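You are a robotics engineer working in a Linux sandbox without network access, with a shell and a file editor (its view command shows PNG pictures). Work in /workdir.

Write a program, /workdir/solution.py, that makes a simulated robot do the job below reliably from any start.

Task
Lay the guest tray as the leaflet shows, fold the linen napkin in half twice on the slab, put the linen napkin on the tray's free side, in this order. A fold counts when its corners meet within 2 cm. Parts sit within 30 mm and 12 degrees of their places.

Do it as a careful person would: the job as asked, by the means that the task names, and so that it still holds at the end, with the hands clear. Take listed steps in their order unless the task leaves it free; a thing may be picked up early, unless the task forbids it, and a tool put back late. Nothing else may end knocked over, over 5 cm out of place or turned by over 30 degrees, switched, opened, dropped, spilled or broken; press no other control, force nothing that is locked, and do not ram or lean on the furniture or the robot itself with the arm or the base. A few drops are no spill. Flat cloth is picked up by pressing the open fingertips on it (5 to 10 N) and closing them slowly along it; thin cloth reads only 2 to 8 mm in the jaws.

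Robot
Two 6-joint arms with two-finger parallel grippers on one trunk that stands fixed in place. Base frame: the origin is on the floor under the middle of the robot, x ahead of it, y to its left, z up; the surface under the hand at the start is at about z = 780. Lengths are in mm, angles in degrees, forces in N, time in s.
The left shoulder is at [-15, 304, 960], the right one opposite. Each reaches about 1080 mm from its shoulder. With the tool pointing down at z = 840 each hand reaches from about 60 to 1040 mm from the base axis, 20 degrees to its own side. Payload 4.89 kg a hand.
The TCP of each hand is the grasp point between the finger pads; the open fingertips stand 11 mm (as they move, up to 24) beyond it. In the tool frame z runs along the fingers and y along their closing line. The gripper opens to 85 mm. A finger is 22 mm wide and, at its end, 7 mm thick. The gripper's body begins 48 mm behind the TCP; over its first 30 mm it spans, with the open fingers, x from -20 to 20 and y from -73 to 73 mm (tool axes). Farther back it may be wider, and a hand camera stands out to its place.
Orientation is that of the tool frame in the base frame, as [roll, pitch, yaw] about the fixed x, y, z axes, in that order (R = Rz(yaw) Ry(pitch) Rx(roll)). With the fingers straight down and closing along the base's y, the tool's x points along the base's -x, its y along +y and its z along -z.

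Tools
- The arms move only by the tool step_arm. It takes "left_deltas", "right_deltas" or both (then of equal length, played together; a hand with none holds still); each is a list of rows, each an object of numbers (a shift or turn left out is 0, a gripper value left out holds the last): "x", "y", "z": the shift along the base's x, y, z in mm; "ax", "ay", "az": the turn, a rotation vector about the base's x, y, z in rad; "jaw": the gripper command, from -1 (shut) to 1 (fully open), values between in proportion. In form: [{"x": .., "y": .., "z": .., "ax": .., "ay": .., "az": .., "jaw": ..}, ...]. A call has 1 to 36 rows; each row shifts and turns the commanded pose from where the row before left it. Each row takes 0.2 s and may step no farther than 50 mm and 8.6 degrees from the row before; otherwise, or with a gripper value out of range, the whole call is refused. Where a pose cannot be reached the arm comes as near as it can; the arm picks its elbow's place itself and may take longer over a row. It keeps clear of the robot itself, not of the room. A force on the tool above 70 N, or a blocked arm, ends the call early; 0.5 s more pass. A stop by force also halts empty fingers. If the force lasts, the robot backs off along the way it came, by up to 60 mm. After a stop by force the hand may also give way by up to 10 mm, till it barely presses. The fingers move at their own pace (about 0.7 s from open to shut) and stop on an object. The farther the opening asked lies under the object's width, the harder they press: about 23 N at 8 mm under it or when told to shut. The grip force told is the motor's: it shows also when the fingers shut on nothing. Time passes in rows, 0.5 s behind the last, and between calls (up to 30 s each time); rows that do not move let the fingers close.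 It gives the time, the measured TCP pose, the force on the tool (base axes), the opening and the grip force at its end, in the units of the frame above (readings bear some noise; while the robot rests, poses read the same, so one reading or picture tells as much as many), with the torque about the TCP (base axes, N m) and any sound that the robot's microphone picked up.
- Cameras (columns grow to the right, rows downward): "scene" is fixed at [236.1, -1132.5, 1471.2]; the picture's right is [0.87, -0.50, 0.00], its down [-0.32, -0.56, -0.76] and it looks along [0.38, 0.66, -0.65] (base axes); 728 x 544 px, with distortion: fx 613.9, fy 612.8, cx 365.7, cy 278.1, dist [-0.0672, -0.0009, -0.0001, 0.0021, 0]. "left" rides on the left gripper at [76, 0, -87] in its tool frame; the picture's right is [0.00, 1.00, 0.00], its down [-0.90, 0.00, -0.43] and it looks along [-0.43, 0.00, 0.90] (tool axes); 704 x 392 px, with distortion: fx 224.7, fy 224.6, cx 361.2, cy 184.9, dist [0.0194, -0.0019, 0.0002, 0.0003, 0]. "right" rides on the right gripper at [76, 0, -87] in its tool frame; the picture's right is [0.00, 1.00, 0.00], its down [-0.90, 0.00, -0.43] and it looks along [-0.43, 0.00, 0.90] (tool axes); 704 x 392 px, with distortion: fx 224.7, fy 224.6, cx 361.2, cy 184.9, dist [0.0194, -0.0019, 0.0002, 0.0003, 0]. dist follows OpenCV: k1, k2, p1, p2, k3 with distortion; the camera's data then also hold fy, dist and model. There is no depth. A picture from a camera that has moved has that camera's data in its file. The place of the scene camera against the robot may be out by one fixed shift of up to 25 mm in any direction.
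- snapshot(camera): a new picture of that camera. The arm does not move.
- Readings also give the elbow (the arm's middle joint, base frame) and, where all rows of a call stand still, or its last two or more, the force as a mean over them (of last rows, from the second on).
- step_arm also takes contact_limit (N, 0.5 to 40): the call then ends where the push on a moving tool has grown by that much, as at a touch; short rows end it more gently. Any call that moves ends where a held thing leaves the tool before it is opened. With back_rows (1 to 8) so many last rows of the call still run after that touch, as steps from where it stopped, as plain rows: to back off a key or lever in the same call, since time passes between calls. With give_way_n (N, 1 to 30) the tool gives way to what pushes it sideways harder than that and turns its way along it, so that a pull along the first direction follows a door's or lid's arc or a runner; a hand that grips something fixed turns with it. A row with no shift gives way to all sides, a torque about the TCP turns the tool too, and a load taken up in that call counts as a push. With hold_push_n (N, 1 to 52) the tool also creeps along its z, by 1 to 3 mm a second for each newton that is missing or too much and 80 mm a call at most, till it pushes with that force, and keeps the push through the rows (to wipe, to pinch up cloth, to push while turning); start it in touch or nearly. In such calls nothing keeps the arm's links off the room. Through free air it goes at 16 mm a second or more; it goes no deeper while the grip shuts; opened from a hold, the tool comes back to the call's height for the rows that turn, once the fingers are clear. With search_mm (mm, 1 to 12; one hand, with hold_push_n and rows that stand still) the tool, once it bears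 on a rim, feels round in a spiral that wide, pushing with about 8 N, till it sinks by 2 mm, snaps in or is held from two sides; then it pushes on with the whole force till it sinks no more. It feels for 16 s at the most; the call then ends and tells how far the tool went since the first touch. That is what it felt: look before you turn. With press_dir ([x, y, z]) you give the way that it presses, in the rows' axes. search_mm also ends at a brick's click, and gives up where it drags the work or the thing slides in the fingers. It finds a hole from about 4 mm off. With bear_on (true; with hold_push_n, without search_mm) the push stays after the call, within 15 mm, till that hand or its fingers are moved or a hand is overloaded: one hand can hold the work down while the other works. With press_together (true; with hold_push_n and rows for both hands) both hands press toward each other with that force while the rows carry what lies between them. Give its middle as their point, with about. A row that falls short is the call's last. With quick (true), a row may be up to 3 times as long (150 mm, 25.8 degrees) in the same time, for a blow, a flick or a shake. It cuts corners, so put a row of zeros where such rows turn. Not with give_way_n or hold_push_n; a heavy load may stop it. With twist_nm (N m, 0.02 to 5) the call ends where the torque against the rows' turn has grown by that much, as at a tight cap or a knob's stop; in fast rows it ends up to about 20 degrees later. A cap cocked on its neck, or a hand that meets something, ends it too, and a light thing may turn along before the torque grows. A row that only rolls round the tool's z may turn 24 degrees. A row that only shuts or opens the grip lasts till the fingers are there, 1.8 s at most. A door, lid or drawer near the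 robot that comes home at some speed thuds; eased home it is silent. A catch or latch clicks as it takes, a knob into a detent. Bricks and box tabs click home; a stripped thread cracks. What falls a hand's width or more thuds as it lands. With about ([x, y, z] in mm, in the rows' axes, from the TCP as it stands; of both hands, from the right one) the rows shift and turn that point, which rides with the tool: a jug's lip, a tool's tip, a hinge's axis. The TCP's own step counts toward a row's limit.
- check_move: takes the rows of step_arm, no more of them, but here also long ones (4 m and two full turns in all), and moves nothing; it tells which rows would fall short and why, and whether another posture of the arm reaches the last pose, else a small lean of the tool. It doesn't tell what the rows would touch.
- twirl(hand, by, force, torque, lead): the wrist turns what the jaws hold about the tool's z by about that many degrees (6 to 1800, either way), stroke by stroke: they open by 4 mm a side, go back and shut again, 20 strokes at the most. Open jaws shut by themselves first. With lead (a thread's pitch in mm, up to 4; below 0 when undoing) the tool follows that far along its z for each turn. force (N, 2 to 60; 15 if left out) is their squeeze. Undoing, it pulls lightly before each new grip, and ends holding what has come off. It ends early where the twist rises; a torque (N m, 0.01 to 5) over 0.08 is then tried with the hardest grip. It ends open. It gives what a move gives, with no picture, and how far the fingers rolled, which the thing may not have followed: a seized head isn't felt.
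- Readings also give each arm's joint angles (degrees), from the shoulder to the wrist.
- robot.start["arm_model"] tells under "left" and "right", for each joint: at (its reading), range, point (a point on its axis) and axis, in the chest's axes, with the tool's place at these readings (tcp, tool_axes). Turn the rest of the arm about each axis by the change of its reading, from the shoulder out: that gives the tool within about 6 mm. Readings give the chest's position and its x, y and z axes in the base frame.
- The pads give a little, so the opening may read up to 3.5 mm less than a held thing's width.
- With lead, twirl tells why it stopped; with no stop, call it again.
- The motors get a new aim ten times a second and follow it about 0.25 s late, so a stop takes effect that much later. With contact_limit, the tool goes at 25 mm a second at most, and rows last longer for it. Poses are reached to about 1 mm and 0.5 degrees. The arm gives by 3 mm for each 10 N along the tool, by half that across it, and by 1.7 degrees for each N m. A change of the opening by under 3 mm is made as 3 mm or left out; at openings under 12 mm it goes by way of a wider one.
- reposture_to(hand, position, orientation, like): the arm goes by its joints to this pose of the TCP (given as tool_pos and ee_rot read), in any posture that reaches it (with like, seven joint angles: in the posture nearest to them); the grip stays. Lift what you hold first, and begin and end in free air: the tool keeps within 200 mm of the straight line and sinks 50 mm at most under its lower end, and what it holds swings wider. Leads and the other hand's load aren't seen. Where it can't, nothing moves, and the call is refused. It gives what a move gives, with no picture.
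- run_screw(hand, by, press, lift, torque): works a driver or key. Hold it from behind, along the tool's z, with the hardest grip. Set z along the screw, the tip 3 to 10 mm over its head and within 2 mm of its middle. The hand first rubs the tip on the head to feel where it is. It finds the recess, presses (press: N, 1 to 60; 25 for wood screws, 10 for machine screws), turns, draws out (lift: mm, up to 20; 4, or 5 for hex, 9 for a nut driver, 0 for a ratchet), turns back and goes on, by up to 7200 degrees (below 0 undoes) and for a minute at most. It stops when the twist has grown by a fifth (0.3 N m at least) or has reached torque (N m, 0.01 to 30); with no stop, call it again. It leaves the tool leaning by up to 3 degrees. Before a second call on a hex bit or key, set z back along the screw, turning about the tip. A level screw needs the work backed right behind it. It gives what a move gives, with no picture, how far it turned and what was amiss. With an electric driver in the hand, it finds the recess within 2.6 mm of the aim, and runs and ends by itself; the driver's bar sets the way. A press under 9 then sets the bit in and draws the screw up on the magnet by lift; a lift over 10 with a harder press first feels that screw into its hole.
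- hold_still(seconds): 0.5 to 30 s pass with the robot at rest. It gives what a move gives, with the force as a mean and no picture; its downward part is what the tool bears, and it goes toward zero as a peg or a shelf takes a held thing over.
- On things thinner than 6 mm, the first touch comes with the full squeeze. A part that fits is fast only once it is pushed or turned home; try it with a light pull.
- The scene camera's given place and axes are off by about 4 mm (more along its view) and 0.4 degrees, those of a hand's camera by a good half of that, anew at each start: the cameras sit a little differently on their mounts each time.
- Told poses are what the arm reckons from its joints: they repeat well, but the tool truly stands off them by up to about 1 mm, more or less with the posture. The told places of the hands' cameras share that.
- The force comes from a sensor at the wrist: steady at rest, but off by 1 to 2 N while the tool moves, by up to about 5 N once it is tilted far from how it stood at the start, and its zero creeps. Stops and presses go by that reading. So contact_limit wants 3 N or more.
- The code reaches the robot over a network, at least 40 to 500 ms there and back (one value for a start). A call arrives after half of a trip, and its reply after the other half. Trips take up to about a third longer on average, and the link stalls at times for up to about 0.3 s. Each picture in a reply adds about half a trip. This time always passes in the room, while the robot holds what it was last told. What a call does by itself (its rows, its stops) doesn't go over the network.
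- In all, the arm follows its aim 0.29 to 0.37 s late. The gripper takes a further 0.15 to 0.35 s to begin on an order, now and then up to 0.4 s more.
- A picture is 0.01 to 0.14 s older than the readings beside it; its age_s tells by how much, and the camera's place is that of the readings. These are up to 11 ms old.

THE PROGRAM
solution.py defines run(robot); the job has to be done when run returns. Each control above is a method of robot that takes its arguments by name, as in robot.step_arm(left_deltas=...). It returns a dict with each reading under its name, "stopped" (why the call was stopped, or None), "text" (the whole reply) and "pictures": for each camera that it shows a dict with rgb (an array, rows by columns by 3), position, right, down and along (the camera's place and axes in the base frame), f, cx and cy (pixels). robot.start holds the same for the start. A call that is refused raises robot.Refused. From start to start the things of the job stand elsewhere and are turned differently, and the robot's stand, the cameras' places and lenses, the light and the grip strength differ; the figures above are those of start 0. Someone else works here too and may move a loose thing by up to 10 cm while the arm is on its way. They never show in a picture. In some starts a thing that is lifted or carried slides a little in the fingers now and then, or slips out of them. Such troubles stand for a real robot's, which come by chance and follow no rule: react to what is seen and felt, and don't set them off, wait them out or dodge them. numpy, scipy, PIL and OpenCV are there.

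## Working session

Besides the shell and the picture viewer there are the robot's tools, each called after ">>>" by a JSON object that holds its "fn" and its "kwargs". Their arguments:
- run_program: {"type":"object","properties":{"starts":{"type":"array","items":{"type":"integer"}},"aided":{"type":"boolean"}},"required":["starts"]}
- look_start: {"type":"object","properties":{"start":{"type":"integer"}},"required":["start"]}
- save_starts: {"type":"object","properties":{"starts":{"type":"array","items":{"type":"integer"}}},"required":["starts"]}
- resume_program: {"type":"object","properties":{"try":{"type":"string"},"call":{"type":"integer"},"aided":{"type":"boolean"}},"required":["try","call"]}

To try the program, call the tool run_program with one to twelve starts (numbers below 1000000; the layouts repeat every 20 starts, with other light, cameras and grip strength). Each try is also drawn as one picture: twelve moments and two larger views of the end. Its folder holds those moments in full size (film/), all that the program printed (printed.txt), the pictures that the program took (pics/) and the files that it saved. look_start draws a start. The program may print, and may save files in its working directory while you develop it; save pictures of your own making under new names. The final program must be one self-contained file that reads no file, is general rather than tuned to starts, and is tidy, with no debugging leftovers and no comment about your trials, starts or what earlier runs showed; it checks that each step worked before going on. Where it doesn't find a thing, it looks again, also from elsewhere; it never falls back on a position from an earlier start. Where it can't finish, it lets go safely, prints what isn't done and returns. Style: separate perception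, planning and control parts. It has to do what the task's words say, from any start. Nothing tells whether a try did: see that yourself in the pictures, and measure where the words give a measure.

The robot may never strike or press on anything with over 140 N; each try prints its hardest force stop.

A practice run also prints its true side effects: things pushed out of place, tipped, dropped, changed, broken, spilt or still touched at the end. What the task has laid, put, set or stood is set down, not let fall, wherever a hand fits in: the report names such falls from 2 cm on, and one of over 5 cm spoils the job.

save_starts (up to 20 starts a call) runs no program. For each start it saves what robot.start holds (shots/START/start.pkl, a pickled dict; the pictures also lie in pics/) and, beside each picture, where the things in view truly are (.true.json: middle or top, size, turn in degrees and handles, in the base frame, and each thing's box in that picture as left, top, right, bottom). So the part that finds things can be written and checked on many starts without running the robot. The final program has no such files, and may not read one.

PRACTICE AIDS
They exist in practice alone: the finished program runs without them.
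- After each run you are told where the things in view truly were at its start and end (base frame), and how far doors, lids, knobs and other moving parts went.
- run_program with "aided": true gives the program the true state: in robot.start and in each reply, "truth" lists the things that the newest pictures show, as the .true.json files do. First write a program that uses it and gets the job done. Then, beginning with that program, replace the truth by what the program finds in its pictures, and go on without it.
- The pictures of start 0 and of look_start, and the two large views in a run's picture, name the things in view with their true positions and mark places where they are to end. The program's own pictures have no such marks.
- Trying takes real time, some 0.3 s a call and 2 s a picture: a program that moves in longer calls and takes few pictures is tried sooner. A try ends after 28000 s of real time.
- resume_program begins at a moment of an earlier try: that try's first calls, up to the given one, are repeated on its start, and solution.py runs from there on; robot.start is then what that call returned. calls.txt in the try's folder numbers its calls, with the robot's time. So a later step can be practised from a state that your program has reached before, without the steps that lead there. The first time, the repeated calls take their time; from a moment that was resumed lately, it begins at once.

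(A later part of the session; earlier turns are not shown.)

View /workdir/tmp/a.png

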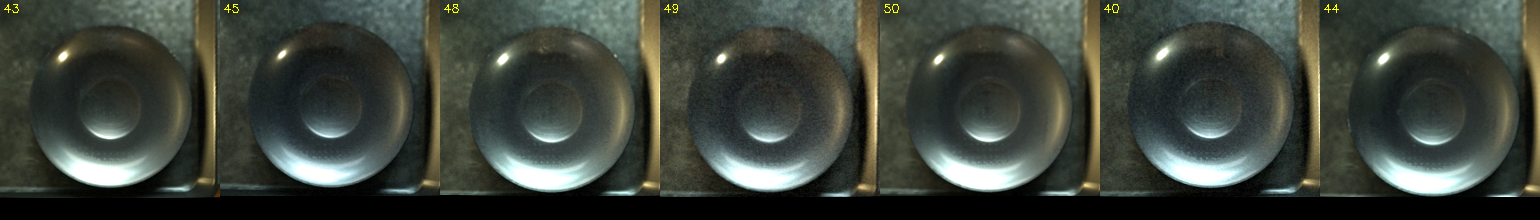

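```bash
cd /workdir; wc -l src/*.py dev/*.py; cat build.sh
```

```text
    99 src/a_common.py
   218 src/b_perception.py
    88 src/c_cloth_view.py
   249 src/d_planning.py
   169 src/e_cloth_plan.py
   104 src/f_control.py
   197 src/g_tray.py
   133 src/h_napkin.py
    26 dev/arms.py
    47 dev/base0.py
   187 dev/base1.py
    18 dev/c1.py
    20 dev/c2.py
    18 dev/d1.py
    27 dev/e1.py
    19 dev/e2.py
    67 dev/e3.py
     7 dev/ev.py
    90 dev/fold.py
    11 dev/geo.py
    16 dev/k1.py
    12 dev/mont.py
     9 dev/mont2.py
    19 dev/ortho.py
    39 dev/pt.py
    21 dev/seq.py
    54 dev/variants.py
    88 dev/wrap.py
  2052 total
#!/bin/bash
# ./build.sh          final file;  ./build.sh dev   with logging wrapper and dev/variants.py
cd /workdir; cat src/*.py > solution.py
if [ "$1" = dev ]; then cat dev/variants.py dev/wrap.py >> solution.py; rm -f tmp/v/*; fi
python -m py_compile solution.py && wc -l solution.py
```

```bash
cd /workdir; cat src/a_common.py src/e_cloth_plan.py
```

```text
"""Lay the guest tray, fold the linen napkin twice on the slab and put it on the tray.

Lengths are in mm, angles in degrees, places in the robot's base frame. A hand pose is
[x, y, z, yaw, lean_x, lean_y]: the tool points down, is turned by yaw, and its fingers then
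lean toward (lean_x, lean_y) by the length of that vector.
"""
from dataclasses import dataclass, replace
from itertools import product

import cv2
import numpy as np
from scipy.sparse.csgraph import shortest_path
from scipy.spatial.transform import Rotation

SLAB = 780.0
UP = np.array([0.0, 0.0, 1.0])
HANDS = ("left", "right")


class Failure(Exception):
    """A step of the job cannot be done."""


# ---------------------------------------------------------------- geometry

def wrap(angle, period=360):
    return (angle + period / 2) % period - period / 2


def towards(angle):
    return np.stack([np.cos(np.radians(angle)), np.sin(np.radians(angle))], -1)


def bearing(vector):
    return np.degrees(np.arctan2(vector[1], vector[0]))


def length(vector):
    return np.linalg.norm(vector, axis=-1)


def at_height(xy, z):
    xy = np.asarray(xy, float)[..., :2]
    return np.concatenate([xy, np.broadcast_to(z, xy.shape[:-1])[..., None]], -1)


def pose(xy, z, yaw=0.0, lean=(0.0, 0.0)):
    return np.array([xy[0], xy[1], z, yaw, lean[0], lean[1]], float)


def tool_axes(p):
    """The tool's x, y and z axes as columns."""
    c, s = towards(p[3])
    upright = np.array([[-c, -s, 0.0], [-s, c, 0.0], [0.0, 0.0, -1.0]])
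    return cv2.Rodrigues(np.radians([p[5], -p[4], 0.0]))[0] @ upright


def shifted(p, shift):
    return p + np.r_[shift, 0.0, 0.0, 0.0]


def raised(p, rise):
    return shifted(p, rise * UP)


def at_level(p, z):
    return raised(p, z - p[2])


def drawn_back(p, distance):
    return shifted(p, -distance * tool_axes(p)[:, 2])


def finger_reach(opening):
    """How far the fingertips stand beyond the TCP."""
    return np.sqrt(57.5 ** 2 - (opening / 2 - 5.5) ** 2) - 33


def tip_pose(xy, z, yaw, lean=(0.0, 0.0), opening=0.0):
    """The pose that has the fingertips at the given point."""
    return drawn_back(pose(xy, z, yaw, lean), finger_reach(opening))


@dataclass
class Thing:
    """An object as seen. Its turn points along its handle, its spout or its long side."""
    kind: str
    xy: np.ndarray
    turn: float = 0.0
    foot: float = SLAB
    score: float = 1.0

    def point(self, u, v):
        return self.xy + u * towards(self.turn) + v * towards(self.turn + 90)

    def local(self, xy):
        return (xy - self.xy) @ np.stack([towards(self.turn), towards(self.turn + 90)], -1)


# ---------------------------------------------------------------- planning: the napkin

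NAPKIN = 265.0
INSET, CARRY_STYLE, TILT, SKEW, DRAG1, DRAG2 = 32, "across", 35, 0, 150, 135


def bench_of(tray):
    """The middle of the slab's stretch left of the tray, which both hands reach."""
    return np.array([max(tray.xy[0] + 10, 545), tray.xy[1] + 460])


def corners_of(box, half):
    return np.array([box.point(*(half * signs)) for signs in ((1, 1), (-1, 1), (-1, -1), (1, -1))])


@dataclass
class Drape:
    """Pinch cloth, lift it, turn it and lay it down, so that it trails behind the hands.

    grips holds each hand's (x, y, yaw). The cloth lies toward `tail` from them and hangs down by
    `hang`. It is laid by moving toward `heading`, dragged by `drag`, until the hands are at `end`.
    With a `tilt`, a single hand holds the ridge that it has pinched aslant while the cloth hangs.
    """
    grips: dict
    tail: float
    end: np.ndarray
    heading: float
    hang: float
    drag: float
    opening: float = 40
    height: float = 40
    pitch: float = 10
    tilt: float = 0
    floor: float = SLAB
    splay: float = 0

    @property
    def middle(self):
        return np.mean([grip[:2] for grip in self.grips.values()], 0)

    def poses(self, xy, z, turned, stretch=0.0, laid=0.0, tilted=1.0, opening=0.0):
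        turn = turned * wrap(self.heading + 180 - self.tail)
        frame = Thing("napkin", xy, turn)
        lean = (self.tilt * tilted * (1 - laid) * towards(self.tail + turn + 90)
                - self.pitch * laid * towards(self.heading))
        poses = {}
        for hand, (x, y, yaw) in self.grips.items():
            offset = (x, y) - self.middle
            point = frame.point(*(offset + stretch / 2 * offset / max(length(offset), 1)))
            inward = (xy - point) / max(length(offset), 1)
            poses[hand] = within_reach(hand, lambda more: tip_pose(
                point, z, yaw + turn + self.tilt * laid, lean + more + self.splay * inward, opening), point)
        return poses

    def hover(self, z):
        return self.poses(self.middle, z, 0, tilted=0, opening=self.opening)

    def lifting(self, stretch=0.0):
        top = self.floor + self.hang + self.height
        above = self.middle - np.sign(self.tilt) * 55 * towards(self.tail + 90)
        start = self.end - (self.hang + self.drag + 20) * towards(self.heading)
        return [self.poses(self.middle, SLAB + 60, 0, stretch, tilted=0.3),
                self.poses(above, SLAB + 0.7 * (top - SLAB), 0, stretch, tilted=0.8)] + [
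            self.poses(above + (start - above) * share, top, share, stretch) for share in (0, 0.33, 0.67, 1)]

    def laying(self, stretch=0.0):
        heights = self.hang * np.array([1, 0.92, 0.62, 0.25, 0])
        backs = heights + self.drag * np.array([1, 0.7, 0.25, 0.1, 0]) - [0, 0, 12, 12, 0]
        return [self.poses(self.end - back * towards(self.heading), self.floor + z, 1, stretch, laid)
                for back, z, laid in zip(backs, heights + [12, 0, 0, 0, 7], (0, 0.1, 0.5, 0.9, 1))]

    def merit(self, things):
        """The least room on the way, up to what is ample, less a little for turning and leaning."""
        first = self.hover(SLAB + 5)
        room = min(room_at(first, things, self.opening), 20)
        for poses in self.lifting() + self.laying() if room > 0 else ():
            room = min(room, room_at(poses, things, 0))
        awkward = sum(abs(p[3]) / 60 + length(p[4:]) / 2 for p in first.values())
        askew = abs(wrap(self.heading, 180)) / 10 * (len(first) - 1)
        return room, room - awkward - askew - abs(wrap(self.heading + 180 - self.tail)) / 30


def best_drape(drapes, things):
    """The best of the drapes, with each hand either way round; None if there is no room for any."""
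    options = []
    for drape in drapes:
        for flips in product((0, 180), repeat=len(drape.grips)):
            grips = {hand: (x, y, unwound(hand, pose((x, y), SLAB, yaw + flip))[3])
                     for (hand, (x, y, yaw)), flip in zip(drape.grips.items(), flips)}
            room, merit = replace(drape, grips=grips).merit(things)
            if room > 0:
                options.append((merit, replace(drape, grips=grips)))
    return max(options, key=lambda option: option[0])[1] if options else None


def tip_grip(tip):
    """Where a tip of the cloth is pinched, and the yaw that closes the jaws along it."""
    return (*(tip.xy + INSET * towards(tip.inward)), tip.inward + 90)


def plan_hang(tips, bench, things):
    """Lift the cloth by the first tip that a hand can take, and draw it out on the bench."""
    for tip in tips:
        drape = best_drape([Drape({hand: tip_grip(tip)}, tip.inward, bench + end, heading, 345, 25, height=100)
                            for hand in HANDS for end, heading in (((-100, 85), 125), ((-100, -105), -125))], things)
        if drape:
            return drape
    raise Failure("the napkin is out of reach")


def two_handed(first, second, tails, centre, hang, drag):
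    """Drapes with the two grips, that leave the middle of what hangs near the centre."""
    return [Drape(dict(zip(hands, (first, second))), tail, centre + (hang / 2 + drag / 4) * towards(heading), heading, hang, drag)
            for hands in (HANDS, HANDS[::-1]) for tail in tails for heading in (0, 180, -25, 25, 155, 205)
            if abs(wrap(heading + 180 - tail)) < 100]


def plan_spread(seen, anchor, bench, things):
    """Lift the cloth by the anchor tip and one that may be the next corner, or else by the farthest."""
    def span(tip):
        return length(tip.xy - anchor.xy)

    tips = [tip for tip in seen.tips() if span(tip) > 130]
    hems = [tip for tip in tips if abs(span(tip) - NAPKIN + 10) < 35 and seen.bulge(anchor, tip) < 22]
    corners = [tip for tip in tips if span(tip) < NAPKIN + 15 and tip.angle < 108]
    for tip in (sorted(hems, key=lambda tip: seen.bulge(anchor, tip)) or
                sorted(corners, key=lambda tip: tip.angle)[:1] + sorted(tips, key=span)[::-1][:2]):
        across = bearing(tip.xy - anchor.xy) + 90
        body = (seen.centre - anchor.xy) @ towards(across)
        tails = [across + turn for turn, sign in ((0, 1), (180, -1)) if sign * body > -20]
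        hang = 235 if span(tip) < NAPKIN + 25 else 185
        drape = best_drape(two_handed(tip_grip(anchor), tip_grip(tip), tails, bench, hang, 45), things)
        if drape:
            return drape
    return None


def plan_first_fold(box, half, smooth_side, bench, things):
    """Lift the middle line by its ends and lay both halves down together, the smoother one below."""
    drapes = []
    for axis in (0, 1):
        line = box.turn + 90 * axis
        grips = [(*(box.xy + sign * (half[axis] - 18) * towards(line)), line + 90) for sign in (1, -1)]
        drapes += two_handed(*grips, [line + 90, line - 90], bench, 112, DRAG1)
    return (best_drape([d for d in drapes if abs(wrap(d.tail - smooth_side)) > 120], things)
            or best_drape(drapes, things))


def plan_second_fold(box, half, spine_side, bench, things):
    """Lift the middle of the first crease, so that the four corners hang together, and lay them down."""
    outward = box.turn + 90 * np.sign(wrap(spine_side - box.turn))
    xy = box.xy + (half[1] - 8) * towards(outward)
    return best_drape([Drape({hand: (*xy, outward + sign * SKEW)}, outward - 90 * sign, bench + (0, -120), -90, 160, DRAG2,
                             opening=82, pitch=15, tilt=sign * TILT)
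                       for hand in HANDS for sign in (1, -1)], things)


def plan_serving(box, half, closed, tray, things):
    """Lift the folded napkin by its closed corner and lay it along the free side's diagonal."""
    corner = min(corners_of(box, half), key=lambda xy: length(xy - closed))
    tail = bearing(box.xy - corner)
    inset = 32 if CARRY_STYLE == "radial" else 12
    grip = (*(corner + inset * towards(tail)), tail + (0 if CARRY_STYLE == "radial" else 90))
    heading, reach = tray.turn + 45, length(box.xy - corner)
    end = tray.point(*FREE_SIDE) + (reach - inset) * towards(heading)
    return best_drape([Drape({hand: grip}, tail, end, heading, 2 * reach - inset - 5, 40, opening=70 if CARRY_STYLE == "radial" else 50,
                             height=85, floor=TRAY_FLOOR) for hand in HANDS], things)
```

```bash
cd /workdir; cat src/f_control.py src/h_napkin.py
```

```text
# ---------------------------------------------------------------- control

def jaw(opening):
    return float(np.clip(opening / 42.5 - 1, -1, 1))


def row(shift=(0, 0, 0), turn=(0, 0, 0)):
    return dict(zip(("x", "y", "z", "ax", "ay", "az"), map(float, (*shift, *turn))))


class Arms:
    """Both arms, with their latest readings."""

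    def __init__(self, robot):
        self.robot, self.readings = robot, robot.start
        self.camera_offsets = {hand: np.zeros(3) for hand in HANDS}

    def pose(self, hand):
        axes = Rotation.from_euler("xyz", self.readings[f"{hand}_ee_rot"], degrees=True).as_matrix()
        lean = np.degrees(np.arccos(np.clip(-axes[2, 2], -1, 1))) * towards(bearing(axes[:, 2]))
        yaw = -bearing(tool_axes(pose((0, 0), 0, 0, lean)).T @ axes[:, 0])
        joints = self.readings[f"{hand}_joint angles"]
        wound = SIDES[hand] * (joints[6] - joints[0])
        return np.r_[self.readings[f"{hand}_tool_pos"], wound + wrap(yaw - wound), lean]

    def poses(self):
        return {hand: self.pose(hand) for hand in HANDS}

    def opening(self, hand):
        return self.readings[f"{hand}_width"]

    def look(self, hand):
        picture = self.robot.snapshot(camera=hand)["pictures"][hand]
        return View(picture, self.pose(hand), self.opening(hand), self.camera_offsets[hand])

    def send(self, rows, **options):
        """Play the hands' rows; False if something stopped them."""
        for first in range(0, len(next(iter(rows.values()))), 36):
            self.readings = self.robot.step_arm(**{f"{hand}_deltas": rows[hand][first:first + 36] for hand in rows},
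                                                **options)
            if self.readings["stopped"]:
                return False
        return True

    def move(self, paths, step=40, opening=None, **options):
        """Take the hands through their poses together; False if they did not get to the last."""
        cut = in_steps([[self.pose(hand), *path] for hand, path in paths.items()], step, 8)
        rows = {hand: [row(b[:3] - a[:3], Rotation.from_matrix(tool_axes(b) @ tool_axes(a).T).as_rotvec())
                       for a, b in zip(poses, poses[1:])] for hand, poses in zip(paths, cut)}
        for hand in paths if opening is not None else ():
            rows[hand][0]["jaw"] = jaw(opening)
        return self.send(rows, **options) and all(
            length(self.pose(hand)[:3] - path[-1][:3]) < 8 for hand, path in paths.items())

    def grip(self, hands, opening):
        self.send({hand: [{"jaw": jaw(opening)}] for hand in hands})

    def withdraw(self, hands, distance=0.0):
        """Draw the fingers back along themselves, then up to the travelling level."""
        backs = {hand: drawn_back(self.pose(hand), distance) for hand in hands}
        self.move({hand: [p, at_level(p, max(p[2], TRAVEL_LEVEL))] for hand, p in backs.items()}, step=25)

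    def travel(self, goals, things, opening=85):
        """Bring empty hands to their poses, and a hand that has none to rest."""
        resting = {hand: resting_pose(hand) for hand in HANDS if hand not in goals}
        paths, room = transit(self.poses(), goals | resting, things, opening)
        if room < 4 and resting and goals:
            self.move(transit(self.poses(), resting, things, opening)[0])
            paths, room = transit(self.poses(), goals, things, opening)
        return self.move(paths, opening=opening)

    def press(self, hands, opening, force):
        """Press the open fingertips down, and rock each hand until both of its fingers bear."""
        idle = {hand: np.array(self.readings[f"{hand}_torque"]) for hand in hands}
        rows = {hand: [row()] * 5 for hand in hands}
        for _ in range(5):
            self.send(rows, hold_push_n=force)
            axes = {hand: tool_axes(self.pose(hand))[:, 0] for hand in hands}
            shares = {hand: (self.readings[f"{hand}_torque"] - idle[hand]) @ axes[hand] * 2000 / force / (opening + 7)
                      for hand in hands}
            if max(map(abs, shares.values())) < 0.4:
                break
            rows = {hand: [row(turn=0.008 * shares[hand] * axes[hand]), row()] for hand in hands}

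    def pinch(self, hands, opening, force):
        """Press the open fingertips on cloth and close them along it; True if all hold some."""
        self.press(hands, opening, force)
        openings = [*np.linspace(opening, 14, 1 + int(opening / 7))[1:], 0, 0]
        self.send({hand: [dict(row(0.01 * UP), jaw=jaw(w)) for w in openings] + [row()] for hand in hands},
                  hold_push_n=force)
        self.send({hand: [row(0.33 * force * UP)] + [row()] * 2 for hand in hands})
        return self.holding(hands)

    def holding(self, hands):
        return all(self.opening(hand) > 0.8 for hand in hands)

    def smooth(self, shifts, opening, force):
        """Press the shut fingertips on cloth and open them along it, while the hands shift."""
        count = int(opening / 7)
        self.send({hand: [row()] * 3 + [dict(row(at_height(shift / count, 0.0)), jaw=jaw(w))
                                        for w in np.linspace(14, opening, count)] + [row()] * 4
                   for hand, shift in shifts.items()}, hold_push_n=force)


# ---------------------------------------------------------------- the job: the napkin

class Napkin:
    """Spreads, folds and serves the napkin, and looks at it after every move."""

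    def __init__(self, arms, table):
        self.arms, self.table = arms, table
        self.bench = bench_of(table.tray)
        self.seen, self.last, self.bias = None, None, np.zeros(2)

    @property
    def things(self):
        return self.table.things("napkin")

    def look(self, xy, distance=400, **manner):
        for _ in range(3):
            foot = TRAY_FLOOR if self.table.on_tray(xy) else SLAB
            view = self.table.look_at(xy, distance, **({"ahead": 0.17} | manner))
            seen = napkin_silhouette(view, xy, 300, foot, self.table.is_slab)
            if seen and seen.whole:
                break
            if not seen:
                self.table.overviews.clear()
                self.table.search("napkin", xy)
            xy, distance = seen.centre if seen else self.table.known["napkin"].xy, 470
        if not seen:
            raise Failure("the napkin is not to be seen")
        self.seen, self.table.known["napkin"] = seen, Thing("napkin", seen.centre)
        return seen

    def measure(self):
        """The napkin's rectangle from two opposite sides, which cancels the camera's offset."""
        (first, half), (second, other_half) = (self.look(self.seen.centre, 380, hand="left", yaw=yaw).rectangle()
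                                               for yaw in (90, -90))
        turn = first.turn + wrap(second.turn - first.turn, 90) / 2
        return replace(first, xy=(first.xy + second.xy) / 2, turn=turn), (half + other_half) / 2

    def perform(self, drape, stretch=False, force=7):
        """Carry out a drape and look at the outcome; False if the cloth was not held throughout."""
        arms, hands = self.arms, list(drape.grips)

        def follow(way, **options):
            return arms.move({hand: [poses[hand] for poses in way] for hand in hands}, **options)

        arms.travel(drape.hover(SLAB + 70), self.things, drape.opening)
        follow([drape.hover(SLAB + 5)], step=20)
        held, more = arms.pinch(hands, drape.opening, force), -25.0 * stretch
        if held:
            follow(drape.lifting(more), step=30)
            held = arms.holding(hands)
        if held and stretch:
            follow(drape.lifting(200)[-1:], step=1.6, contact_limit=3.5)
            tips = [drawn_back(arms.pose(hand), -finger_reach(0))[:2] for hand in hands]
            more = length(tips[0] - tips[1]) - 2 * length(drape.grips["left"][:2] - drape.middle) - 8
            follow(drape.lifting(more)[-1:])
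        aloft = any(arms.holding([hand]) and arms.pose(hand)[2] > SLAB + 60 for hand in hands)
        if aloft:
            follow(drape.laying(more), step=22)
            held = held and arms.holding(hands)
        self.release(drape, aloft and held)
        self.last = drape if aloft else self.last
        self.look(drape.end - drape.hang / 2 * towards(drape.heading) if aloft else self.seen.centre)
        return held

    def release(self, drape, laid):
        hands = list(drape.grips)
        if laid and drape.hang > 170:
            shifts = {}
            for hand in hands:
                p = self.arms.pose(hand)
                closing, outward = towards(p[3] + 90), towards(bearing(p[:2] - drape.end + drape.hang / 2 * towards(drape.heading)))
                shifts[hand] = 25 * closing * np.clip(1.5 * (closing @ outward), -1, 1)
            self.arms.move({hand: [tip_pose(drawn_back(self.arms.pose(hand), -24)[:2], SLAB + 4, self.arms.pose(hand)[3])] for hand in hands})
            self.arms.smooth(shifts, 50, 5)
        else:
            self.arms.grip(hands, 30)
        self.arms.withdraw(hands, 35)

    def is_flat(self):
        if self.seen.area < 0.88 * NAPKIN ** 2:
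            return False
        box, half = self.seen.rectangle()
        return half[1] > NAPKIN / 2 - 9 and self.seen.gaps(corners_of(box, half)).max() < 24

    def tips_toward(self, direction):
        return sorted(self.seen.tips(), key=lambda tip: tip.angle / 3 - tip.xy @ towards(direction))

    def spread(self):
        """Hang the napkin by tips until it lies open: what trails behind a drape is a true corner."""
        spreads = 0
        for _ in range(5):
            on_bench = self.last and length(self.seen.centre - self.bench) < 200
            if on_bench and self.is_flat():
                return
            drape = None
            if on_bench and spreads < 4:
                drape = plan_spread(self.seen, self.tips_toward(self.last.heading + 180)[0], self.bench, self.things)
            spreads = spreads + 1 if drape else 0
            if drape:
                self.perform(drape, stretch=True)
            else:
                self.perform(plan_hang(self.tips_toward(90), self.bench, self.things))
        if not self.is_flat():
            raise Failure("the napkin does not lie open")

    def fold_once(self):
        drape = plan_first_fold(*self.measure(), self.last.heading + 180, self.bench, self.things)
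        return drape and self.perform(drape)

    def fold_again(self):
        drape = plan_second_fold(*self.measure(), self.last.heading, self.bench, self.things)
        return drape and self.perform(drape, force=9)

    def serve(self):
        drape = plan_serving(*self.seen.rectangle(), self.last.end, self.table.tray, self.things)
        return drape and self.perform(drape, force=9)


def run(robot):
    arms = Arms(robot)
    table = Table(arms)
    try:
        table.survey()
        for name in LEAFLET:
            lay_part(arms, table, name)
        napkin = Napkin(arms, table)
        napkin.look(table.known["napkin"].xy, 360)
        napkin.spread()
        if not (napkin.fold_once() and napkin.fold_again() and napkin.serve()):
            raise Failure("the napkin is not on the tray")
    except (Failure, robot.Refused) as trouble:
        print(f"Not finished: {trouble}")
    arms.travel({}, table.things())
```

```bash
cd /workdir; cat src/b_perception.py src/c_cloth_view.py
```

```text
# ---------------------------------------------------------------- perception

BRIGHT, RED, BLUE, SEEN = range(4)


class View:
    """A hand camera's picture as log brightness, redness and blueness, without the gripper."""

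    def __init__(self, picture, hand_pose, opening, offset=(0, 0, 0)):
        self.picture = picture
        self.position = np.float32(picture["position"] - tool_axes(hand_pose) @ offset)
        self.axes = np.array([picture["right"], picture["down"], picture["along"]], np.float32).T
        r, g, b = cv2.split(np.log(cv2.GaussianBlur(picture["rgb"].astype(np.float32), (0, 0), 0.8) + 5))
        seen = np.ones_like(g)
        tip, half = finger_reach(opening), opening / 2
        finger = [(12, half - 1, tip + 2), (12, half + 10, tip + 2), (12, half - 1, tip - 40),
                  (21, half + 32, tip - 42), (21, 74, -70), (21, half, -60)]
        parts = [[(sx * x, sy * y, z) for x, y, z in finger for sx in (-1, 1)] for sy in (-1, 1)]
        for part in parts + [list(product((-24, 24), (-40, 40), (-46, -70)))]:
            corners = self.pixels(hand_pose[:3] + np.array(part) @ tool_axes(hand_pose).T)
            cv2.fillConvexPoly(seen, cv2.convexHull(corners.astype(np.int32)), 0)
        self.channels = cv2.merge([g, r - g, b - g, cv2.erode(seen, np.ones((7, 7)))])

    def pixels(self, points):
        p = self.picture
        x, y, depth = np.moveaxis((points.astype(np.float32) - self.position) @ self.axes, -1, 0)
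        x, y = (np.where(depth > 1, np.clip(a / np.maximum(depth, 1), -2.5, 2.5), 2.5) for a in (x, y))
        k1, k2, p1, p2, k3 = map(float, p["dist"])
        r2 = x * x + y * y
        scale = 1 + r2 * (k1 + r2 * (k2 + r2 * k3))
        column = p["f"] * (x * scale + 2 * p1 * x * y + p2 * (r2 + 2 * x * x)) + p["cx"]
        row = p["fy"] * (y * scale + p1 * (r2 + 2 * y * y) + 2 * p2 * x * y) + p["cy"]
        return np.stack([column, row], -1).astype(np.float32)

    def colours(self, points):
        """The channels where a (rows, columns, 3) array of points shows."""
        return cv2.remap(self.channels, self.pixels(points), None, cv2.INTER_LINEAR)


def ramp(value, low, high):
    return np.clip((value - low) / (high - low), 0, 1)


def is_white(c):
    return ramp(c[..., BRIGHT], 3.8, 4.4) * ramp(c[..., RED], 0.3, 0.15) * ramp(c[..., RED], -0.14, -0.06)


def is_grey(c):
    return ramp(c[..., RED], 0.4, 0.15)


def is_red(c):
    return ramp(c[..., RED], 0.3, 0.55) * ramp(c[..., BRIGHT] + c[..., RED], 4.2, 4.7)


def is_yellow(c):
    return ramp(c[..., BLUE], -0.45, -0.75) * ramp(c[..., RED], 0.45, 0.3) * ramp(c[..., BRIGHT], 4.0, 4.5)


@dataclass
class Outline:
    """Edge points of an object in its own frame, and how its edge looks."""
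    points: np.ndarray
    normals: np.ndarray
    contrast: tuple
    likeness: object
    turns: tuple = (0,)
    side: float = 0.0
    blur: float = 5.0


def closed_edge(corners, count):
    """Evenly spaced points and outward normals of an anticlockwise polygon in space."""
    corners = np.array(list(corners) + [corners[0]], float)
    along = np.r_[0, np.cumsum(length(np.diff(corners, axis=0)))]
    marks = (np.arange(count) + 0.5) * along[-1] / count
    points = np.stack([np.interp(marks, along, corners[:, i]) for i in range(3)], -1)
    run = np.diff(corners, axis=0)[np.searchsorted(along, marks) - 1]
    normals = np.cross(run, np.cross(corners[:-1], corners[1:]).sum(0))
    return points, normals / length(normals)[:, None]


def round_edge(radius, z, count=40):
    return closed_edge(at_height(np.asarray(radius)[..., None] * towards(np.arange(72) * 5.0), z), count)


def mirrored_edge(quarter, z, count):
    half = list(quarter) + [(-u, v) for u, v in quarter[::-1]]
    return closed_edge(at_height(half + [(-u, -v) for u, v in half], z), count)


def jug_edges():
    """The outside of the creamer's rim, and its inside along the spout."""
    spout = 8.0 * np.clip(1 - abs(wrap(np.arange(72) * 5.0)) / 45, 0, 1) ** 1.5
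    outer, out = round_edge(23.5 + spout, 65, 32)
    inner, into = round_edge(18.5 + 0.9 * spout, 65, 40)
    front = inner[:, 0] > 0
    return np.vstack([outer, inner[front]]), np.vstack([out, -into[front]])


CAKE_EDGE = mirrored_edge([(20, 15), (18, 17)], 21, 36)
OUTLINES = {
    "tray": Outline(*mirrored_edge([(216, 95), (186, 135), (170, 151.5)], 22, 80), (-0.8, -4, 0), is_grey,
                    turns=range(-114, -65, 6), blur=18),
    "leaflet": Outline(*closed_edge([(-210, 0, 0), (210, 0, 0), (210, 141, 265), (-210, 141, 265)], 60),
                       (1.5, -2, 0), is_white, turns=range(-114, -65, 6), blur=18),
    "cup": Outline(*round_edge(45.0, 63), (1.5, -1, 0), is_white, blur=6),
    "creamer": Outline(*jug_edges(), (1.5, 0, 0), is_white, turns=range(0, 360, 24), blur=3),
    "saucer": Outline(*round_edge(75.0, 20), (0, -5, 0), is_grey, blur=8),
    "laid saucer": Outline(*round_edge(75.0, 20), (3, 0, 0), is_grey, blur=8),
    "tea cake": Outline(*CAKE_EDGE, (0.8, 0, -1.6), is_yellow, turns=range(-180, 0, 15), side=17),
    "rice cake": Outline(*CAKE_EDGE, (1.2, 1.8, 0), is_red, turns=range(-180, 0, 15), side=17),
}


def outline_of(kind, foot):
    return OUTLINES["laid saucer" if kind == "saucer" and foot > SLAB else kind]


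def placed(outline, places, foot):
    """The outline's points and normals at each place (x, y, turn)."""
    c, s = towards(places[:, 2]).T
    spin = np.stack([c, s, 0 * c, -s, c, 0 * c, 0 * c, 0 * c, 1 + 0 * c], -1).reshape(-1, 3, 3)
    return outline.points @ spin + at_height(places, foot)[:, None], outline.normals @ spin


def edge_steps(views, outline, points, normals, offset):
    """The contrast across each edge point in the steepest view that shows it, and if one does."""
    steps, steepest = np.zeros((2, *points.shape[:2]))
    for view in views:
        sight = view.position - points
        reach = np.maximum(offset, 1.5 * length(sight) / view.picture["f"])[..., None] * normals
        edge = points - outline.side * ((sight * normals).sum(-1) > 0)[..., None] * UP
        inner, outer = view.colours(edge - reach), view.colours(edge + reach)
        step = (inner - outer)[..., :3] @ np.float32(outline.contrast)
        likeness = np.maximum(outline.likeness(inner), outline.likeness(view.colours(edge - 2 * reach)))
        steep = sight[..., 2] / length(sight) * (inner[..., SEEN] * outer[..., SEEN] > 0.99)
        steps = np.where(steep > steepest, np.minimum(step, step * likeness), steps)
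        steepest = np.maximum(steepest, steep)
    return steps, steepest > 0


def outline_scores(views, outline, places, foot, offset):
    """How well the views show the outline at each place, from -1 to 1."""
    steps, seen = edge_steps(views, outline, *placed(outline, places, foot), offset)
    return np.tanh(steps).sum(1) / np.maximum(seen.sum(1), 0.75 * len(outline.points))


def grid(*axes):
    return np.stack(np.meshgrid(*axes, indexing="ij"), -1).reshape(-1, len(axes))


def refine(views, thing):
    """The thing moved to where its outline fits best nearby; its score is the share of edge found."""
    outline = outline_of(thing.kind, thing.foot)
    place, size = np.r_[thing.xy, thing.turn], length(outline.points[:, :2]).max()
    turning, ticks = len(outline.turns) > 1, np.arange(-2, 3)
    for offset in outline.blur * np.array([1, 1, 0.7, 0.45]):
        turns = ticks * np.degrees(0.8 * offset / size) if turning else [0]
        places = place + grid(ticks * 0.5 * offset, ticks * 0.5 * offset, turns)
        place = places[outline_scores(views, outline, places, thing.foot, offset).argmax()]
    pixel = min(length(view.position - at_height(place, thing.foot)) / view.picture["f"] for view in views)
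    shifts = np.linspace(-1, 1, 21)[:, None] * np.clip(0.8 * outline.blur, 3 * pixel, 5 * pixel)
    for _ in range(3):
        points, normals = placed(outline, place[None], thing.foot)
        steps, seen = edge_steps(views, outline, points + shifts[..., None] * normals, normals, 0.0)
        peaks = np.clip(steps - 0.6 * steps.max(0), 1e-9, None)
        misses, clear = (peaks * shifts).sum(0) / peaks.sum(0), ramp(steps.max(0), 0.1, 0.45)
        (u, v), (nx, ny) = (points[0, :, :2] - place[:2]).T, normals[0, :, :2].T
        effects = np.stack([nx, ny, turning * (u * ny - v * nx) / size, np.ones_like(nx)], -1)
        change = np.zeros(4)
        for _ in range(6):
            weights = clear / (1 + ((misses - effects @ change) / pixel) ** 2)
            change = np.linalg.solve((effects.T * weights) @ effects + np.diag([0.05, 0.05, 0.02, 1.0]),
                                     (effects.T * weights) @ misses)
        place = place + [change[0], change[1], np.degrees(change[2] / size)]
    score = weights.sum() / max(seen.all(0).sum(), 0.75 * len(weights))
    return replace(thing, xy=place[:2], turn=place[2], score=score)


def find(views, kind, middle, extent, foot=SLAB, allowed=None):
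    """Places within the extent round the middle where the views show such a thing, best first."""
    outline = outline_of(kind, foot)
    size = length(outline.points[:, :2]).min()
    xy = middle + grid(*(np.arange(-e, e + 1, outline.blur) for e in np.broadcast_to(extent, 2)))
    xy = xy if allowed is None else xy[allowed(xy)]
    if size < 100 and len(xy):
        probes = at_height(xy[:, None] + outline.points[::4, :2] * 0.85, foot + outline.points[::4, 2])
        parts = np.array_split(probes, len(xy) // 20000 + 1)
        xy = xy[np.any([np.concatenate([outline.likeness(view.colours(part)).mean(1) > 0.45 for part in parts])
                        for view in views], 0)]
    places = np.array([(*p, turn) for p in xy for turn in outline.turns])
    if not len(places):
        return []
    scores = np.concatenate([outline_scores(views, outline, part, foot, outline.blur)
                             for part in np.array_split(places, len(places) // 8000 + 1)])
    found = []
    while len(found) < 4 and scores.max() > 0.2:
        best = places[scores.argmax()]
        found.append(refine(views, Thing(kind, best[:2], best[2], foot)))
        scores[length(places[:, :2] - best[:2]) < size + 15] = -1
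    return sorted(found, key=lambda thing: -thing.score)


def handle_turn(view, cup):
    """The direction of a cup's handle, and how clearly it shows."""
    turns = np.arange(0, 360, 1.5)
    out, across = towards(turns)[:, None], at_height(towards(turns + 90), 0.0)[:, None]
    radii, heights = np.array([[56, 60, 63, 66, 68], [52, 51, 48, 45, 42]])
    spine = at_height(cup.xy + out * radii[:, None], cup.foot + heights)
    middle = view.colours(spine)
    sides = [view.colours(spine + sign * width * across)[..., BRIGHT] for sign in (-1, 1) for width in (8, 11)]
    scores = (is_white(middle) * middle[..., SEEN] * np.tanh(middle[..., BRIGHT] - sides).mean(0)).mean(1)
    near = wrap(turns - turns[scores.argmax()])
    weights = np.clip(scores - 0.7 * scores.max(), 1e-9, None) * (abs(near) < 15)
    return turns[scores.argmax()] + np.average(near, weights=weights), scores.max()


def top_view(view, middle, half, z, cell=2.0):
    """The view's channels on a level square (rows along x, columns along y), and its points."""
    ticks = np.arange(-half, half + 1, cell)
    xy = middle + grid(ticks, ticks).reshape(len(ticks), len(ticks), 2)
    return view.colours(at_height(xy, z)), xy


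@dataclass
class Tip:
    """A pointed place on the napkin's border, with its angle and the direction that halves it."""
    xy: np.ndarray
    angle: float
    inward: float
    index: int


@dataclass
class Silhouette:
    """The napkin from above: its anticlockwise border, its area and its centre."""
    border: np.ndarray
    area: float
    centre: np.ndarray
    whole: bool

    def tips(self, arm=24):
        before, after = (bearing((np.roll(self.border, shift, 0) - self.border).T) for shift in (arm, -arm))
        angles = (before - after) % 360
        sharpest = np.min([np.roll(angles, shift) for shift in range(-arm, arm + 1)], 0)
        return [Tip(self.border[i], angles[i], after[i] + angles[i] / 2, i)
                for i in np.flatnonzero((angles == sharpest) & (angles < 140))]

    def bulge(self, first, second):
        """How far the border between two tips strays from their chord, the straighter way round."""
        strays = abs((self.border - first.xy) @ towards(bearing(second.xy - first.xy) + 90))
        low, high = sorted((first.index, second.index))
        return min(strays[low:high + 1].max(), np.r_[strays[high:], strays[:low + 1]].max())

    def rectangle(self):
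        """The rectangle along the middles of its sides, as a thing with its two half lengths."""
        _, _, turn = cv2.minAreaRect(self.border.astype(np.float32))
        box = Thing("napkin", self.centre, turn)
        for _ in range(3):
            local = box.local(self.border)
            half = abs(local).max(0)
            ends, slopes = np.zeros((2, 2, 2))
            for axis, (k, sign) in product((0, 1), enumerate((-1, 1))):
                side = local[(sign * local[:, axis] > 0) & (abs(local[:, 1 - axis]) < 0.7 * half[1 - axis])]
                slopes[axis, k], ends[axis, k] = np.polyfit(side[:, 1 - axis], side[:, axis], 1)
            lean = np.average(slopes.mean(1) * [-1, 1], weights=half[::-1] ** 2)
            box = replace(box, xy=box.point(*ends.mean(1)), turn=box.turn + np.degrees(np.arctan(lean)))
        half = np.diff(ends)[:, 0] / 2
        return (box, half) if half[0] > half[1] else (replace(box, turn=box.turn + 90), half[::-1])

    def gaps(self, points):
        """How far each point lies outside of the border."""
        border = self.border.astype(np.float32)
        return np.array([-cv2.pointPolygonTest(border, tuple(map(float, xy)), True) for xy in points])


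def napkin_silhouette(view, middle, half, foot=SLAB, allowed=None):
    """The largest pale green patch round the middle."""
    colours, xy = top_view(view, middle, half, foot + 2, 1.5)
    seen = colours[..., SEEN] > 0.99
    allowed = seen if allowed is None else seen & allowed(xy)
    red = cv2.GaussianBlur(colours[..., RED], (0, 0), 1.2)
    core = allowed & (red < -0.04) & (colours[..., BRIGHT] > 4.4) & (colours[..., BLUE] < -0.1)
    count, labels, stats, _ = cv2.connectedComponentsWithStats(cv2.erode(core.astype(np.uint8), np.ones((5, 5))))
    if count < 2 or stats[1:, cv2.CC_STAT_AREA].max() < 600:
        return None
    core = labels == 1 + stats[1:, cv2.CC_STAT_AREA].argmax()
    level = np.median(colours[core, BRIGHT])
    ground = np.median(colours[allowed & (cv2.dilate(core.astype(np.uint8), np.ones((61, 61))) > 0) & ~core, BRIGHT])
    lit = ramp(colours[..., BRIGHT], min(ground, level - 0.8), level)
    cloth = allowed & (red < -0.13 + 0.27 * lit) & (lit > (0.0 if foot == SLAB else 0.55)) & (colours[..., BLUE] < -0.06)
    cloth = cv2.morphologyEx(cloth.astype(np.uint8), cv2.MORPH_OPEN, cv2.getStructuringElement(cv2.MORPH_CROSS, (3, 3)))
    cloth = cv2.morphologyEx(cloth, cv2.MORPH_CLOSE, np.ones((5, 5)))
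    _, labels = cv2.connectedComponents(cloth)
    patch = (labels == np.bincount(labels[core]).argmax()).astype(np.uint8)
    contour = max(cv2.findContours(patch, cv2.RETR_EXTERNAL, cv2.CHAIN_APPROX_NONE)[0], key=len)[:, 0]
    border = xy[contour[:, 1], contour[:, 0]]
    if cv2.contourArea(border.astype(np.float32), oriented=True) < 0:
        border = border[::-1]
    moments = cv2.moments(border.astype(np.float32))
    visible = cv2.erode(seen.astype(np.uint8), np.ones((7, 7)), borderValue=0)
    return Silhouette(border, moments["m00"], np.array([moments["m10"], moments["m01"]]) / moments["m00"],
                      bool(visible[contour[:, 1], contour[:, 0]].all()))
```

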